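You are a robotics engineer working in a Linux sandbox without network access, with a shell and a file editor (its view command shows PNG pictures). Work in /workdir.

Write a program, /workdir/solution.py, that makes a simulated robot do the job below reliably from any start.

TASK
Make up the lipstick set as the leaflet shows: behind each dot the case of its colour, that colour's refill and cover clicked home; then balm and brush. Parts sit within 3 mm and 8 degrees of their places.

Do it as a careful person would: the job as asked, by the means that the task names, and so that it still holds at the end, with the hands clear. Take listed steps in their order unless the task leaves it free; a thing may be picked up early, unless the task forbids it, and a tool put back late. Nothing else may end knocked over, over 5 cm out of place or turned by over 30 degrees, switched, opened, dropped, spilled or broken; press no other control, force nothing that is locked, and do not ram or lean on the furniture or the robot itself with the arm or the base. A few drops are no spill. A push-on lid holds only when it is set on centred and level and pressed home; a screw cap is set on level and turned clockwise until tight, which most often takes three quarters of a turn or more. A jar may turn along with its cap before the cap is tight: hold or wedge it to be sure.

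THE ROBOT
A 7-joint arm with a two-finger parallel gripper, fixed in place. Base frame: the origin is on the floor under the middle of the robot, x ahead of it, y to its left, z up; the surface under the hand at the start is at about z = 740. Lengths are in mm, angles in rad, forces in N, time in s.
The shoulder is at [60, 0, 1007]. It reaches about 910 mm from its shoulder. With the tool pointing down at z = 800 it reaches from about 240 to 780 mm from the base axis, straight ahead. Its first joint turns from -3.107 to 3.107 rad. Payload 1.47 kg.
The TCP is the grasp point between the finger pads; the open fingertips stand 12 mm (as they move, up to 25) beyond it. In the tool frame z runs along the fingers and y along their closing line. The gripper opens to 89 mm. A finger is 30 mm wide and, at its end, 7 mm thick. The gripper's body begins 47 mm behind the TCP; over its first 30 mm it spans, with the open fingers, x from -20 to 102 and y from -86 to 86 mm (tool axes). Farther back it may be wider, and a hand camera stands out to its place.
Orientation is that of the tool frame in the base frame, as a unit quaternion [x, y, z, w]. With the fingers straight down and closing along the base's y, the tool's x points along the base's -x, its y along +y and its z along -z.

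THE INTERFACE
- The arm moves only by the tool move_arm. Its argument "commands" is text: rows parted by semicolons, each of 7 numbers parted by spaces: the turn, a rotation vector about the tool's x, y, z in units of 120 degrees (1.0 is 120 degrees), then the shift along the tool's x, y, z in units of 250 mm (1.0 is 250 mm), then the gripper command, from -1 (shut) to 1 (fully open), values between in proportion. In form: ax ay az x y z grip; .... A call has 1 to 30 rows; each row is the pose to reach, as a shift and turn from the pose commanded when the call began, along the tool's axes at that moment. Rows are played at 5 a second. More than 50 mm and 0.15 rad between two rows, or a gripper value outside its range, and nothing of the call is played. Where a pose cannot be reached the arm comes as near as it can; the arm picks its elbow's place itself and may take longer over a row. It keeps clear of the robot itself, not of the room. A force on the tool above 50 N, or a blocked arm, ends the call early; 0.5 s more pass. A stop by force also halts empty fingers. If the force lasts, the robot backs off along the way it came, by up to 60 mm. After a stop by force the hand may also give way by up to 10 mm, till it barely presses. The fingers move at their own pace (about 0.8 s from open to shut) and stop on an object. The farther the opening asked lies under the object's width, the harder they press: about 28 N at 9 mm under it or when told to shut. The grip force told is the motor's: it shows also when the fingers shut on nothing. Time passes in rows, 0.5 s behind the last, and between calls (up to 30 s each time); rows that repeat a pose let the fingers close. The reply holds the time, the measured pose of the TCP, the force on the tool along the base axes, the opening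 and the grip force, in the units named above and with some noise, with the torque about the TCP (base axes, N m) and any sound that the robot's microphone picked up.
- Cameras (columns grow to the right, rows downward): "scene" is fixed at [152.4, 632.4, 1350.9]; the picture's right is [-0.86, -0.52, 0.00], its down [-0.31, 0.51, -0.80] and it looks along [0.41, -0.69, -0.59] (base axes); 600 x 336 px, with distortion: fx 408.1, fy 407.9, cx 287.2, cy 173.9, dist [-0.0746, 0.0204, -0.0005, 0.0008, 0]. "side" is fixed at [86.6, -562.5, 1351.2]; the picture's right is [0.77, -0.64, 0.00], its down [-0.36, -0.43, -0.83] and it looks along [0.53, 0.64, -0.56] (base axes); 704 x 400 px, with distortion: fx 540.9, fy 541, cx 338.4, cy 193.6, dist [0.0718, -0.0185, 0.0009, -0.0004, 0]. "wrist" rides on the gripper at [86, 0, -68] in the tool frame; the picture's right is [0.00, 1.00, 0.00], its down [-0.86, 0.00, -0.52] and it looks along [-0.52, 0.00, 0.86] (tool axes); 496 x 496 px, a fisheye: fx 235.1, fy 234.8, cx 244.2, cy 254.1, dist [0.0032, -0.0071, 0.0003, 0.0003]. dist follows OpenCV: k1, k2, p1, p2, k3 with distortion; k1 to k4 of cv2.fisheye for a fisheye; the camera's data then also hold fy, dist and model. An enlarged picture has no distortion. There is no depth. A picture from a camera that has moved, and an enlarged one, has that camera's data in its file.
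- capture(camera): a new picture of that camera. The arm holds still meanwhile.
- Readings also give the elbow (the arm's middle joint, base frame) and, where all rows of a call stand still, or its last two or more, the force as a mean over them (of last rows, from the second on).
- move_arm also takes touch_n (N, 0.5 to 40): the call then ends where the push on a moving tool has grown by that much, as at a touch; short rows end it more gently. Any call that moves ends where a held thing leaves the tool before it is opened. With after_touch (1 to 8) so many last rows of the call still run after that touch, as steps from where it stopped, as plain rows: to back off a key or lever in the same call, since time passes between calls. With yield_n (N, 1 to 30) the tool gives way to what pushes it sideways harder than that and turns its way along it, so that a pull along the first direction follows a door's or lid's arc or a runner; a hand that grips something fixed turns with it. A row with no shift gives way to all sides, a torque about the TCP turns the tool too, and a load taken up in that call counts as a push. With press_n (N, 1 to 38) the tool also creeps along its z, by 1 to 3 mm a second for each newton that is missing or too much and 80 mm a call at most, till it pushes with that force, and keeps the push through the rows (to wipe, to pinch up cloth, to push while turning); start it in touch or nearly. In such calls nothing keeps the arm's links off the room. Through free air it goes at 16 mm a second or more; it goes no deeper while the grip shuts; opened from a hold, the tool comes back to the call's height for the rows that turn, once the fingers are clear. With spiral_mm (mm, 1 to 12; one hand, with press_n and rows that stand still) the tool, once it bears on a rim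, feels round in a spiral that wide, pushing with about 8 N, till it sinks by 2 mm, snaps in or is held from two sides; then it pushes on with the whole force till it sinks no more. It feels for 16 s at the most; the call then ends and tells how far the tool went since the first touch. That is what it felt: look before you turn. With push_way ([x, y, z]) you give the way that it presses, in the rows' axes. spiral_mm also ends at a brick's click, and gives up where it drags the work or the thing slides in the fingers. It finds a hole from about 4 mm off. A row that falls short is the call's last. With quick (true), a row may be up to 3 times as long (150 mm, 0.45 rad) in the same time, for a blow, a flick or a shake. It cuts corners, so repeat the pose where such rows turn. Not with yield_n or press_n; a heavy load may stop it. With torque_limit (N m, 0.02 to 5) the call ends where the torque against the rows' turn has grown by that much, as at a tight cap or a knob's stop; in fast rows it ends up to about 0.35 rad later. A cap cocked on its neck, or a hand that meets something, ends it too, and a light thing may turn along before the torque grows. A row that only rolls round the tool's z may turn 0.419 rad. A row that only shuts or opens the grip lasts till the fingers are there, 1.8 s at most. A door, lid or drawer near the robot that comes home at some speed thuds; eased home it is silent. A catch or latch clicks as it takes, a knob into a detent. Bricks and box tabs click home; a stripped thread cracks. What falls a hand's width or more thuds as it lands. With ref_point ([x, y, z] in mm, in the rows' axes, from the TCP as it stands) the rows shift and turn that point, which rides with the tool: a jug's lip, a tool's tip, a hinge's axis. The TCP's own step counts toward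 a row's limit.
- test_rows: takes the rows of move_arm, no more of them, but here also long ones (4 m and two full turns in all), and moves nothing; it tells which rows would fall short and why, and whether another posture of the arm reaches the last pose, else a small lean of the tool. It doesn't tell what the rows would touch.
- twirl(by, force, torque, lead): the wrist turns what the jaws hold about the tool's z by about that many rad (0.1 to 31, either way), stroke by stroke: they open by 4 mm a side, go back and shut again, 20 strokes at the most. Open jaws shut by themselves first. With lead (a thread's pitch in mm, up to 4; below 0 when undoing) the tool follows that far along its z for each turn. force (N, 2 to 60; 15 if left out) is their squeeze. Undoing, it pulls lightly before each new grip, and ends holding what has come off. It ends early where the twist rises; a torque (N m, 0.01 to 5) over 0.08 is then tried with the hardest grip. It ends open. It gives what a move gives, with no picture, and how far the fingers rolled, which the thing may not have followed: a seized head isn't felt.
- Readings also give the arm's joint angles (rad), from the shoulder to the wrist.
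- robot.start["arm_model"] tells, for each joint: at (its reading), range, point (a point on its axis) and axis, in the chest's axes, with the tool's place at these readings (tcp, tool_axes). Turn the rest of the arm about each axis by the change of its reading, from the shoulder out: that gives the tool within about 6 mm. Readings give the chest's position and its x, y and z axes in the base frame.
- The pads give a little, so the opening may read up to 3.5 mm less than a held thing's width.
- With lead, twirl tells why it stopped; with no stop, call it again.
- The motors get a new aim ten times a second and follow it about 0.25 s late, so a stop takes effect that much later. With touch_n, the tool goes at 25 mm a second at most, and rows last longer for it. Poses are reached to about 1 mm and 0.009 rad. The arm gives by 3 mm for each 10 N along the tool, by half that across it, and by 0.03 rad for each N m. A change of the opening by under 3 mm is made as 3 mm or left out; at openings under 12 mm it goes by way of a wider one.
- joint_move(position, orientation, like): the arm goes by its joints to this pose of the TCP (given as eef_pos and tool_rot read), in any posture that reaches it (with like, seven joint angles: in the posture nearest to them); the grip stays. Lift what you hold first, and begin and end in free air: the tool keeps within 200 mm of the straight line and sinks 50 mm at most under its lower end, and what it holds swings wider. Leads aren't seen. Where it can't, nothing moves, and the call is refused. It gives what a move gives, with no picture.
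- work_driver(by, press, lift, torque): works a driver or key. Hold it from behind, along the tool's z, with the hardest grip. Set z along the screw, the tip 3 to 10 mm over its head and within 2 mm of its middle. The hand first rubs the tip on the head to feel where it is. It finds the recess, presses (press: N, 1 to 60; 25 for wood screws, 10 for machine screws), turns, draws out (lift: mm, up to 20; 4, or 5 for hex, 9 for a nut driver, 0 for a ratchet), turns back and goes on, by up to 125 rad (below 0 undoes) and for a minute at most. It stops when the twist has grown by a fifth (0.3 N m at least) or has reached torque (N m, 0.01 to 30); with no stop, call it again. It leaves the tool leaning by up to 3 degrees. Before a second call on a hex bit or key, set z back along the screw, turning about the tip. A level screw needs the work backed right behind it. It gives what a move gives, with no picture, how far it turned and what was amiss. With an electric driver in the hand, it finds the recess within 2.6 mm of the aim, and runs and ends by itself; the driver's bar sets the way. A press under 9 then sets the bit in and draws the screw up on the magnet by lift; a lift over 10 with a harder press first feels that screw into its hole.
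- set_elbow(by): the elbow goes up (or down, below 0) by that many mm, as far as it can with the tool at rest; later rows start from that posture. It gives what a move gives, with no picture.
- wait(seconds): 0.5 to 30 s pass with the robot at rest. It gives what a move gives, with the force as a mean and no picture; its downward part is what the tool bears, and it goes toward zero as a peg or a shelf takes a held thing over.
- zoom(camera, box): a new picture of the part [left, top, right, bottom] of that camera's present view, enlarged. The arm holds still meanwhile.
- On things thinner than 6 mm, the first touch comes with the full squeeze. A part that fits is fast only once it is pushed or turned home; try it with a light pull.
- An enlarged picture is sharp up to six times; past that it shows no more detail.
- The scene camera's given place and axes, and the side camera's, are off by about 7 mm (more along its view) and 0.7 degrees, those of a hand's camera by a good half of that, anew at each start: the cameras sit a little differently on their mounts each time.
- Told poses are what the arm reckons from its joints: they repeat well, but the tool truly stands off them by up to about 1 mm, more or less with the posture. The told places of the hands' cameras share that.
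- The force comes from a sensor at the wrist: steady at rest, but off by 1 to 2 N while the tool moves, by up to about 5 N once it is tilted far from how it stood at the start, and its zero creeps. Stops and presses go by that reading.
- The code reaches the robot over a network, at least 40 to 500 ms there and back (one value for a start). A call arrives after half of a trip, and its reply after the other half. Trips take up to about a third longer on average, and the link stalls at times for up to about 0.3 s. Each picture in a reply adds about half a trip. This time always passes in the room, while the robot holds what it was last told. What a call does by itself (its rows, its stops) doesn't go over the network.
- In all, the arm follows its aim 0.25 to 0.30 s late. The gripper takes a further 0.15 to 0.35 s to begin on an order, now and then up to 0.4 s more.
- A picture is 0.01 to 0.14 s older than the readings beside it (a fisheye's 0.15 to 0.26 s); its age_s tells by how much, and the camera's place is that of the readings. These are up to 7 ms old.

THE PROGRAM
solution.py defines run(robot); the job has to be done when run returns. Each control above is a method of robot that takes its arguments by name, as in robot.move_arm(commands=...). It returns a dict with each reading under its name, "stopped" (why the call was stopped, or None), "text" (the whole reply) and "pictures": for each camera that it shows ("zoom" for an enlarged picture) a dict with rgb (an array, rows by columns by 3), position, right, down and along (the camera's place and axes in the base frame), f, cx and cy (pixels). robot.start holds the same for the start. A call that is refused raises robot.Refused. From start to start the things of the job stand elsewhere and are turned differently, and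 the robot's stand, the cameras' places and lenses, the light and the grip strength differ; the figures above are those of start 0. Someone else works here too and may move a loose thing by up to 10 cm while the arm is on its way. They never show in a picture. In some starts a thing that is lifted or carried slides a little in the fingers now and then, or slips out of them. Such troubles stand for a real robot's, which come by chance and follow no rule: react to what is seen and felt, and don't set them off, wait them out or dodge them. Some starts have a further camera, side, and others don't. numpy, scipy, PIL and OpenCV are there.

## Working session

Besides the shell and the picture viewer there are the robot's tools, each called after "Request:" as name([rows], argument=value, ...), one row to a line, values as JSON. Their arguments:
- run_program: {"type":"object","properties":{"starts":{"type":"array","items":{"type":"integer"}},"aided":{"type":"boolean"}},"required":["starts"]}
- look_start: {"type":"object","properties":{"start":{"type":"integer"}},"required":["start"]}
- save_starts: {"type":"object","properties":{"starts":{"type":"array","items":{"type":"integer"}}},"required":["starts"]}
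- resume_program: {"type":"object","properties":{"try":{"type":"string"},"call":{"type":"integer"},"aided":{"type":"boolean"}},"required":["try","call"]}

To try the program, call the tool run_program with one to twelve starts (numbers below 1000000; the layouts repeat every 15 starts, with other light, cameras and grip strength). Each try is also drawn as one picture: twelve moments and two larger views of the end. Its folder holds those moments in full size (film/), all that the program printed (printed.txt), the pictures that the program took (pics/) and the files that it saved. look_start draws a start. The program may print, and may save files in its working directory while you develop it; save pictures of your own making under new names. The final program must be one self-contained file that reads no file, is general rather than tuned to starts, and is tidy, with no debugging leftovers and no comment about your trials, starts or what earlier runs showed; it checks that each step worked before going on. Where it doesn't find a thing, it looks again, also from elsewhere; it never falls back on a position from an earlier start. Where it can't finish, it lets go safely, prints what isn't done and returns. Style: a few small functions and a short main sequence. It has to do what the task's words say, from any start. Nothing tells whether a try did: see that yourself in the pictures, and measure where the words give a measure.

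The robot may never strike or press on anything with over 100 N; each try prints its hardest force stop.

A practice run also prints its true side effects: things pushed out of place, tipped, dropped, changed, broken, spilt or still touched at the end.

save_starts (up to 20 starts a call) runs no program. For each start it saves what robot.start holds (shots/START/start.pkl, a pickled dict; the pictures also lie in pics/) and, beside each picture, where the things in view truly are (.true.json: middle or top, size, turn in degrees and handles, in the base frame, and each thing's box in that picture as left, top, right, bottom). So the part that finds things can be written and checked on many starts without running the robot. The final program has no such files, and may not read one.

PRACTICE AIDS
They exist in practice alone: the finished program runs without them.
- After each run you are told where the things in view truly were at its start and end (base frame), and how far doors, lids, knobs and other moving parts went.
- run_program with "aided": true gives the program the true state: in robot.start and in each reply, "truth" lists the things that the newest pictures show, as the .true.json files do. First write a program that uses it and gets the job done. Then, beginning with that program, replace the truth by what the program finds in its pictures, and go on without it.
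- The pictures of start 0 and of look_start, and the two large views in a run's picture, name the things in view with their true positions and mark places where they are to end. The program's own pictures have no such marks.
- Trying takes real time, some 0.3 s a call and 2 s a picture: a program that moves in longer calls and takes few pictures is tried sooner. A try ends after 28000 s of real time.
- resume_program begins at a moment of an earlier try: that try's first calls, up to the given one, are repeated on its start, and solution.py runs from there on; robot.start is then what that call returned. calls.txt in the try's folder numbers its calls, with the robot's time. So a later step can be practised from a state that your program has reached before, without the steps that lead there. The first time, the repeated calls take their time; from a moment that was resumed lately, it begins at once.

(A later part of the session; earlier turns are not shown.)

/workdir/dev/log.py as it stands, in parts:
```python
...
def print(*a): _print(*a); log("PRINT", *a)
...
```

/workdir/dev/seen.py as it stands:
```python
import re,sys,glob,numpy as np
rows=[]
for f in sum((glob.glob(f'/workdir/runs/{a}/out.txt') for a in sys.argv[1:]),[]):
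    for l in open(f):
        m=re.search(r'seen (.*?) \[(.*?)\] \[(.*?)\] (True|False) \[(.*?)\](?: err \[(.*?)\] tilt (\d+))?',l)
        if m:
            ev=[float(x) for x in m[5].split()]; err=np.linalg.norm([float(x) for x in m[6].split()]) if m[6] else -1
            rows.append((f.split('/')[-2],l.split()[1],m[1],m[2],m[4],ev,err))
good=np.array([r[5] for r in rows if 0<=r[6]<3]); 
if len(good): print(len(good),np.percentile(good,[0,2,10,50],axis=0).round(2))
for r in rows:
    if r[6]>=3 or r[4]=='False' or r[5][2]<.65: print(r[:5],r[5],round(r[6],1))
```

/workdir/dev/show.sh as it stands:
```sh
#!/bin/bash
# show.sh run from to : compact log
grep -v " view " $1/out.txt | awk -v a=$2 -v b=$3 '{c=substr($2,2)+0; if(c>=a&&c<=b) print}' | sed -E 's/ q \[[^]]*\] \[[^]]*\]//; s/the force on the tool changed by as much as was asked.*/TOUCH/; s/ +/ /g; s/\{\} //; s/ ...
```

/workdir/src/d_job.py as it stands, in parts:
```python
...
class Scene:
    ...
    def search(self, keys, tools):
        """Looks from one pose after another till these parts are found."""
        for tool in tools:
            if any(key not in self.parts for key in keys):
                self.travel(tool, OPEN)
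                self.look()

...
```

Request:
run_program(starts=[0,1,2,3], aided=true)

```text
start 0: the program ran to its end; ended at 795 s after 468 calls; force stops 0; side effects: none; picture: runs/011_start0/film.png
truly, at the start (base frame, mm): lipstick stand middle [530.0, 31.0, 755.0], turned 160.0 degrees; red lipstick case middle [626.0, 161.0, 760.0], turned -65.0 degrees; pink lipstick case middle [534.0, 150.0, 760.0], turned -81.0 degrees; orange lipstick case middle [536.0, 300.0, 760.0], turned -88.0 degrees; purple lipstick case middle [698.0, 86.0, 760.0], turned 172.0 degrees; lip brush middle [569.0, -335.0, 795.0], turned -75.0 degrees; lip balm pot middle [692.0, 24.0, 758.0], turned -62.0 degrees; red lipstick refill middle [531.0, -189.0, 775.0], turned -75.0 degrees; red lipstick cover middle [659.0, 206.0, 750.0], turned -1.0 degrees; pink lipstick refill middle [556.0, -286.0, 775.0], turned -75.0 degrees; pink lipstick cover middle [585.0, 273.0, 762.0], turned -98.0 degrees; orange lipstick refill middle [647.0, -146.0, 748.0], turned 49.0 degrees; orange lipstick cover middle [565.0, 193.0, 762.0], turned -115.0 degrees; purple lipstick refill middle [544.0, -238.0, 775.0], turned -75.0 degrees; purple lipstick cover middle [575.0, 352.0, 750.0], turned -14.0 degrees; refill holder middle [544.0, -238.0, 752.0], turned -75.0 degrees
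truly, at the end (base frame, mm): lipstick stand middle [530.0, 31.0, 755.0], turned 160.0 degrees; red lipstick case middle [606.0, 19.0, 772.0], turned -79.0 degrees; pink lipstick case middle [558.0, 37.0, 772.0], turned -96.0 degrees; orange lipstick case middle [512.0, 53.0, 772.0], turned -76.0 degrees; purple lipstick case middle [465.0, 69.0, 772.0], turned 172.0 degrees; lip brush middle [567.0, -14.0, 802.0], turned 14.0 degrees; lip balm pot middle [474.0, 21.0, 770.0], turned -163.0 degrees; red lipstick refill middle [606.0, 19.0, 803.0], turned -60.0 degrees; red lipstick cover middle [606.0, 19.0, 815.0], turned 91.0 degrees; pink lipstick refill middle [558.0, 37.0, 803.0], turned -15.0 degrees; pink lipstick cover middle [558.0, 37.0, 815.0], turned -130.0 degrees; orange lipstick refill middle [512.0, 53.0, 803.0], turned 90.0 degrees; orange lipstick cover middle [512.0, 53.0, 815.0], turned -130.0 degrees; purple lipstick refill middle [465.0, 69.0, 803.0], turned -31.0 degrees; purple lipstick cover middle [465.0, 69.0, 815.0], turned 105.0 degrees; refill holder middle [543.0, -238.0, 752.0], turned -75.0 degrees
c67 things have moved
c266 the arm was stopped on its way
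The set is made up.
clock 794 cpu 41 views 137

start 1: the program ran to its end; ended at 726 s after 429 calls; force stops 0; side effects: none; picture: runs/011_start1/film.png
truly, at the start (base frame, mm): lipstick stand middle [458.0, -12.0, 755.0], turned 97.0 degrees; red lipstick case middle [561.0, 323.0, 760.0], turned -64.0 degrees; pink lipstick case middle [441.0, 192.0, 760.0], turned 122.0 degrees; orange lipstick case middle [456.0, 323.0, 760.0], turned -81.0 degrees; purple lipstick case middle [522.0, 243.0, 760.0], turned 134.0 degrees; lip brush middle [609.0, -276.0, 795.0], turned -104.0 degrees; lip balm pot middle [635.0, 50.0, 758.0], turned 105.0 degrees; red lipstick refill middle [644.0, -131.0, 775.0], turned -104.0 degrees; red lipstick cover middle [565.0, 172.0, 750.0], turned 99.0 degrees; pink lipstick refill middle [615.0, -414.0, 748.0], turned -67.0 degrees; pink lipstick cover middle [604.0, 283.0, 762.0], turned -106.0 degrees; orange lipstick refill middle [656.0, -82.0, 775.0], turned -104.0 degrees; orange lipstick cover middle [638.0, 132.0, 750.0], turned -177.0 degrees; purple lipstick refill middle [632.0, -179.0, 775.0], turned -104.0 degrees; purple lipstick cover middle [667.0, 349.0, 762.0], turned -74.0 degrees; refill holder middle [632.0, -179.0, 752.0], turned -104.0 degrees
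truly, at the end (base frame, mm): lipstick stand middle [458.0, -12.0, 755.0], turned 97.0 degrees; red lipstick case middle [482.0, -85.0, 772.0], turned -139.0 degrees; pink lipstick case middle [476.0, -35.0, 772.0], turned 48.0 degrees; orange lipstick case middle [469.0, 14.0, 772.0], turned -171.0 degrees; purple lipstick case middle [463.0, 64.0, 772.0], turned 119.0 degrees; lip brush middle [435.0, -66.0, 802.0], turned -74.0 degrees; lip balm pot middle [425.0, 34.0, 770.0], turned 104.0 degrees; red lipstick refill middle [482.0, -85.0, 803.0], turned -133.0 degrees; red lipstick cover middle [482.0, -85.0, 815.0], turned 60.0 degrees; pink lipstick refill middle [476.0, -35.0, 803.0], turned -135.0 degrees; pink lipstick cover middle [476.0, -35.0, 815.0], turned 179.0 degrees; orange lipstick refill middle [469.0, 14.0, 803.0], turned -88.0 degrees; orange lipstick cover middle [469.0, 14.0, 815.0], turned -151.0 degrees; purple lipstick refill middle [463.0, 64.0, 803.0], turned -29.0 degrees; purple lipstick cover middle [463.0, 64.0, 815.0], turned -59.0 degrees; refill holder middle [631.0, -179.0, 752.0], turned -104.0 degrees
The set is made up.
clock 726 cpu 37 views 124

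start 2: the program ran to its end; ended at 651 s after 427 calls; force stops 0; side effects: none; picture: runs/011_start2/film.png
truly, at the start (base frame, mm): lipstick stand middle [587.0, 92.0, 755.0], turned -14.0 degrees; red lipstick case middle [576.0, 282.0, 760.0], turned -119.0 degrees; pink lipstick case middle [613.0, 203.0, 760.0], turned 91.0 degrees; orange lipstick case middle [579.0, 359.0, 760.0], turned -115.0 degrees; purple lipstick case middle [529.0, 291.0, 760.0], turned -54.0 degrees; lip brush middle [683.0, -353.0, 795.0], turned -111.0 degrees; lip balm pot middle [491.0, -191.0, 758.0], turned 101.0 degrees; red lipstick refill middle [737.0, -212.0, 775.0], turned -111.0 degrees; red lipstick cover middle [713.0, 259.0, 762.0], turned -98.0 degrees; pink lipstick refill middle [701.0, -306.0, 775.0], turned -111.0 degrees; pink lipstick cover middle [653.0, 307.0, 762.0], turned -125.0 degrees; orange lipstick refill middle [755.0, -166.0, 775.0], turned -111.0 degrees; orange lipstick cover middle [729.0, 184.0, 762.0], turned -94.0 degrees; purple lipstick refill middle [719.0, -259.0, 775.0], turned -111.0 degrees; purple lipstick cover middle [691.0, 411.0, 750.0], turned 71.0 degrees
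truly, at the end (base frame, mm): lipstick stand middle [587.0, 92.0, 755.0], turned -14.0 degrees; red lipstick case middle [511.0, 96.0, 772.0], turned -134.0 degrees; pink lipstick case middle [559.0, 83.0, 772.0], turned 90.0 degrees; orange lipstick case middle [609.0, 72.0, 772.0], turned -130.0 degrees; purple lipstick case middle [657.0, 60.0, 772.0], turned -70.0 degrees; lip brush middle [546.0, 133.0, 802.0], turned -6.0 degrees; lip balm pot middle [643.0, 107.0, 770.0], turned -147.0 degrees; red lipstick refill middle [511.0, 96.0, 803.0], turned -81.0 degrees; red lipstick cover middle [511.0, 96.0, 815.0], turned -98.0 degrees; pink lipstick refill middle [559.0, 83.0, 803.0], turned -21.0 degrees; pink lipstick cover middle [559.0, 83.0, 815.0], turned -140.0 degrees; orange lipstick refill middle [609.0, 72.0, 803.0], turned 54.0 degrees; orange lipstick cover middle [609.0, 72.0, 815.0], turned -109.0 degrees; purple lipstick refill middle [657.0, 60.0, 803.0], turned -96.0 degrees; purple lipstick cover middle [657.0, 60.0, 815.0], turned 121.0 degrees
c378 the arm was stopped on its way
The set is made up.
clock 651 cpu 37 views 118

start 3: the program ran to its end; ended at 678 s after 442 calls; force stops 0; side effects: none; picture: runs/011_start3/film.png
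truly, at the start (base frame, mm): lipstick stand middle [451.0, 17.0, 755.0], turned -15.0 degrees; red lipstick case middle [491.0, 280.0, 760.0], turned -85.0 degrees; pink lipstick case middle [607.0, 30.0, 760.0], turned -52.0 degrees; orange lipstick case middle [426.0, 316.0, 760.0], turned -59.0 degrees; purple lipstick case middle [429.0, 193.0, 760.0], turned -99.0 degrees; lip brush middle [448.0, -349.0, 795.0], turned -105.0 degrees; lip balm pot middle [664.0, -307.0, 758.0], turned -160.0 degrees; red lipstick refill middle [486.0, -204.0, 775.0], turned -105.0 degrees; red lipstick cover middle [506.0, 188.0, 750.0], turned 154.0 degrees; pink lipstick refill middle [461.0, -300.0, 775.0], turned -105.0 degrees; pink lipstick cover middle [555.0, 256.0, 762.0], turned -108.0 degrees; orange lipstick refill middle [621.0, -43.0, 748.0], turned 2.0 degrees; orange lipstick cover middle [591.0, 204.0, 762.0], turned -83.0 degrees; purple lipstick refill middle [474.0, -252.0, 775.0], turned -105.0 degrees; purple lipstick cover middle [743.0, 322.0, 762.0], turned -109.0 degrees
truly, at the end (base frame, mm): lipstick stand middle [451.0, 17.0, 755.0], turned -15.0 degrees; red lipstick case middle [375.0, 22.0, 772.0], turned -115.0 degrees; pink lipstick case middle [424.0, 10.0, 772.0], turned -51.0 degrees; orange lipstick case middle [472.0, -3.0, 772.0], turned -104.0 degrees; purple lipstick case middle [520.0, -16.0, 772.0], turned -129.0 degrees; lip brush middle [411.0, 59.0, 802.0], turned 15.0 degrees; lip balm pot middle [506.0, 30.0, 770.0], turned -54.0 degrees; red lipstick refill middle [375.0, 22.0, 803.0], turned -75.0 degrees; red lipstick cover middle [375.0, 22.0, 815.0], turned 105.0 degrees; pink lipstick refill middle [424.0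, 10.0, 803.0], turned -14.0 degrees; pink lipstick cover middle [424.0, 10.0, 815.0], turned -137.0 degrees; orange lipstick refill middle [472.0, -3.0, 803.0], turned -96.0 degrees; orange lipstick cover middle [472.0, -3.0, 815.0], turned -98.0 degrees; purple lipstick refill middle [520.0, -16.0, 803.0], turned -45.0 degrees; purple lipstick cover middle [520.0, -16.0, 815.0], turned 177.0 degrees; refill holder middle [473.0, -252.0, 752.0], turned -105.0 degrees
c182 it is not in the fingers
The set is made up.
clock 678 cpu 36 views 129
```

```bash
cd /workdir; cat > dev/stats.py <<'E'
import re,sys,glob
for f in sorted(sum((glob.glob(f'/workdir/runs/{a}/out.txt') for a in sys.argv[1:]),[])):
    out=[];cur=None
    for l in open(f):
        m=re.search(r'== PLAN (.*?) \[.*?(seat|\(\'->)',l)
        if m: cur=[''.join(w[:2] for w in m[1].split()),'' if m[2]=='seat' else '~']; out.append(cur)
        elif cur is None: continue
        elif ' mouth ' in l: cur[1]+='.'
        elif 'spiral_mm' in l: cur[1]+='S' if 'stopped in' in l else 'X'
        elif ' pressed ' in l: cur[1]+='%.0f'%float(l.split()[3])+('' if 'snap' in l else '?')
        elif 'SETBACK' in l: cur[1]+='!'+l.split()[1]
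    print(f.split('/')[-2],' '.join(a+b for a,b in out))
E
python3 dev/stats.py '011_*'; python3 dev/seen.py '011_*' | grep -v "brush.*False" | cut -c1-150; dev/show.sh runs/011_start0 262 272 170;  dev/show.sh runs/011_start2 374 381 170; dev/show.sh runs/011_start3 177 186 170
```

```text
011_start0 puca.. orca!c67 orca. pica. reca. pure.14 orre~ orre.14 pire.16 rere.14 puco~ puco!c266 puco~ puco~ puco.14 orco.14 pico.13 reco~ reco.13 ba. br.
011_start1 puca. orca..S pica. reca. pure.13 orre.16 pire~ pire.15 rere.14 puco.18 orco~ orco~ orco.15 pico.16 reco~ reco.14 ba. br.
011_start2 puca. orca. pica.. reca.. pure.16 orre.15 pire.13 rere.13 puco~ puco~ puco.13 orco.15 pico.15 reco.13 ba!c378 ba. br.
011_start3 puca. orca.. pica. reca..S pure.14 orre~!c182 orre~ orre.14 pire.16 rere.18 puco.18 orco.15 pico.16 reco~ reco.16 ba. br.
158 [[1.6981e+02 4.6000e-01 6.2000e-01]
 [2.3100e+02 5.3000e-01 7.0000e-01]
 [3.8750e+02 6.2000e-01 7.8000e-01]
 [7.9860e+02 8.3000e-01 9.4000e-01]]
('011_start3', 'c186', 'orange refill', ' 552.66 -125.78  748.  ', 'False') [114.32, 0.69, 0.33] 6.7
('011_start1', 'c26', 'red case', '563.47 177.76 750.5 ', 'False') [222.82, 0.68, 0.39] 145.6
('011_start1', 'c37', 'purple refill', ' 631.3  -180.14  774.51', 'True') [179.82, 0.74, 0.62] 1.4
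 436.0 c262 mv 9 {touch_n: 4.0} [540.7 379.7 788.9] [44.9 0.1 -0.1] F [-0.1 -0.5 -0.2] g 31.9 0.0 
 437.7 c263 mv 4 {touch_n: 3.5} [541.3 380. 783.2] [44.9 0.1 -0.1] F [ 0.2 -0.4 -0.2] g 31.9 0.0 
 437.7 c263 forget (cover, purple)
 439.7 c264 mv 3 [541.2 379.9 783.1] [44.9 0.1 -0.1] F [ 0.2 -0.3 -0.1] g 20.8 28.0 
 441.3 c265 mv 3 [541.1 379.3 846.4] [44.9 0.1 -0.1] F [-0.3 -0.3 -0.5] g 20.8 27.6 
 443.8 c266 mv 12 [481.9 141.9 890.7] [21.8 0.2 0.2] F [-0.1 0.1 -0.3] g 0.0 22.6 stopped in row 8: the held thing left the tool; the commanded pose is now the measured o
 443.8 c266 SETBACK the arm was stopped on its way
 449.5 c268 mv 2 [482.2 141.9 891.1] [21.9 0.1 0.1] F [-0.2 0.1 0.1] g 31.9 0.1 
 449.5 c270 seen purple cover [513.09 187.37 750.5 ] [ 0.72 -0.69 0. ] True [1035.42 0.89 0.77] err [-0.91 -0.63 -0.5 ] tilt 90
 449.5 c270 == PLAN purple cover [513.09 187.37 750.5 ] [-44. 5. 0.] (->, array([460. , 220. , 750.5]), array([-0.48, 0.88, 0. ])) cost 0.6
 455.4 c271 mv 13 [512.7 188. 827.3] [-43.7 4.9 0. ] F [ 0.3 -0.4 -0.1] g 31.9 0.0 
 559.3 c374 mv 8 {touch_n: 4.0} [ 489.4 -190.8 793.3] [-30.3 -0.1 0.1] F [-0.8 -0.3 -0.3] g 42.8 0.0 
 560.8 c375 mv 4 {touch_n: 3.5} [ 489.8 -190.7 787. ] [-30.3 -0.1 0.1] F [-0.8 -0.3 -0.4] g 42.8 0.0 
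 560.8 c375 forget (balm, )
 562.5 c376 mv 3 [ 489.9 -190.8 787.3] [-30.3 -0.1 0.1] F [-0.9 -0.2 0. ] g 32.0 21.9 
 564.0 c377 mv 3 [ 489. -190.6 850.2] [-30.3 -0.1 0.1] F [-0.9 0. -0.7] g 32.0 21.9 
 566.9 c378 mv 19 [574.3 -24.9 902. ] [28.7 -0.3 -0.3] F [-0.9 -0.3 -0.1] g 0.0 16.2 stopped in row 11: the held thing left the tool; the commanded pose is now the measur
 566.9 c378 SETBACK the arm was stopped on its way
 572.2 c380 mv 2 [574. -24.9 901.9] [28.5 -0.2 -0.2] F [-1. -0.2 -0.4] g 42.8 0.0 
 256.9 c178 seen orange refill [620.6 -43.77 748. ] [-1. -0.04 0. ] True [820.47 0.85 0.95] err [-0.4 -0.77 0. ] tilt 90
 258.8 c179 mv 2 [620.2 -43.7 826.2] [ 2.2 0.2 -0. ] F [0.2 0.1 0. ] g 26.8 0.1 
 261.9 c180 mv 12 {touch_n: 4.0} [621. -43.8 772.3] [ 2.2 -0.2 0.2] F [-0.1 0.2 -0.1] g 26.8 0.1 
 263.4 c181 mv 4 {touch_n: 3.5} [620.7 -43.8 765.9] [ 2.2 -0.2 0.2] F [ 0.2 0. -0.2] g 26.8 0.0 
 263.4 c181 forget (refill, orange)
 265.1 c182 mv 3 [620.7 -43.8 765.9] [ 2.2 -0.2 0.2] F [0. 0. 0.] g 0.0 16.9 
 265.1 c182 SETBACK it is not in the fingers
 270.1 c184 mv 3 [620.6 -43.8 826.5] [ 2.2 -0.2 0.2] F [ 0.1 0. -0.1] g 26.8 0.1 
 270.1 c186 seen orange refill [ 552.66 -125.78 748. ] [-0.43 -0.9 0. ] False [114.32 0.69 0.33] err [-3.34 -5.78 0. ] tilt 90
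```

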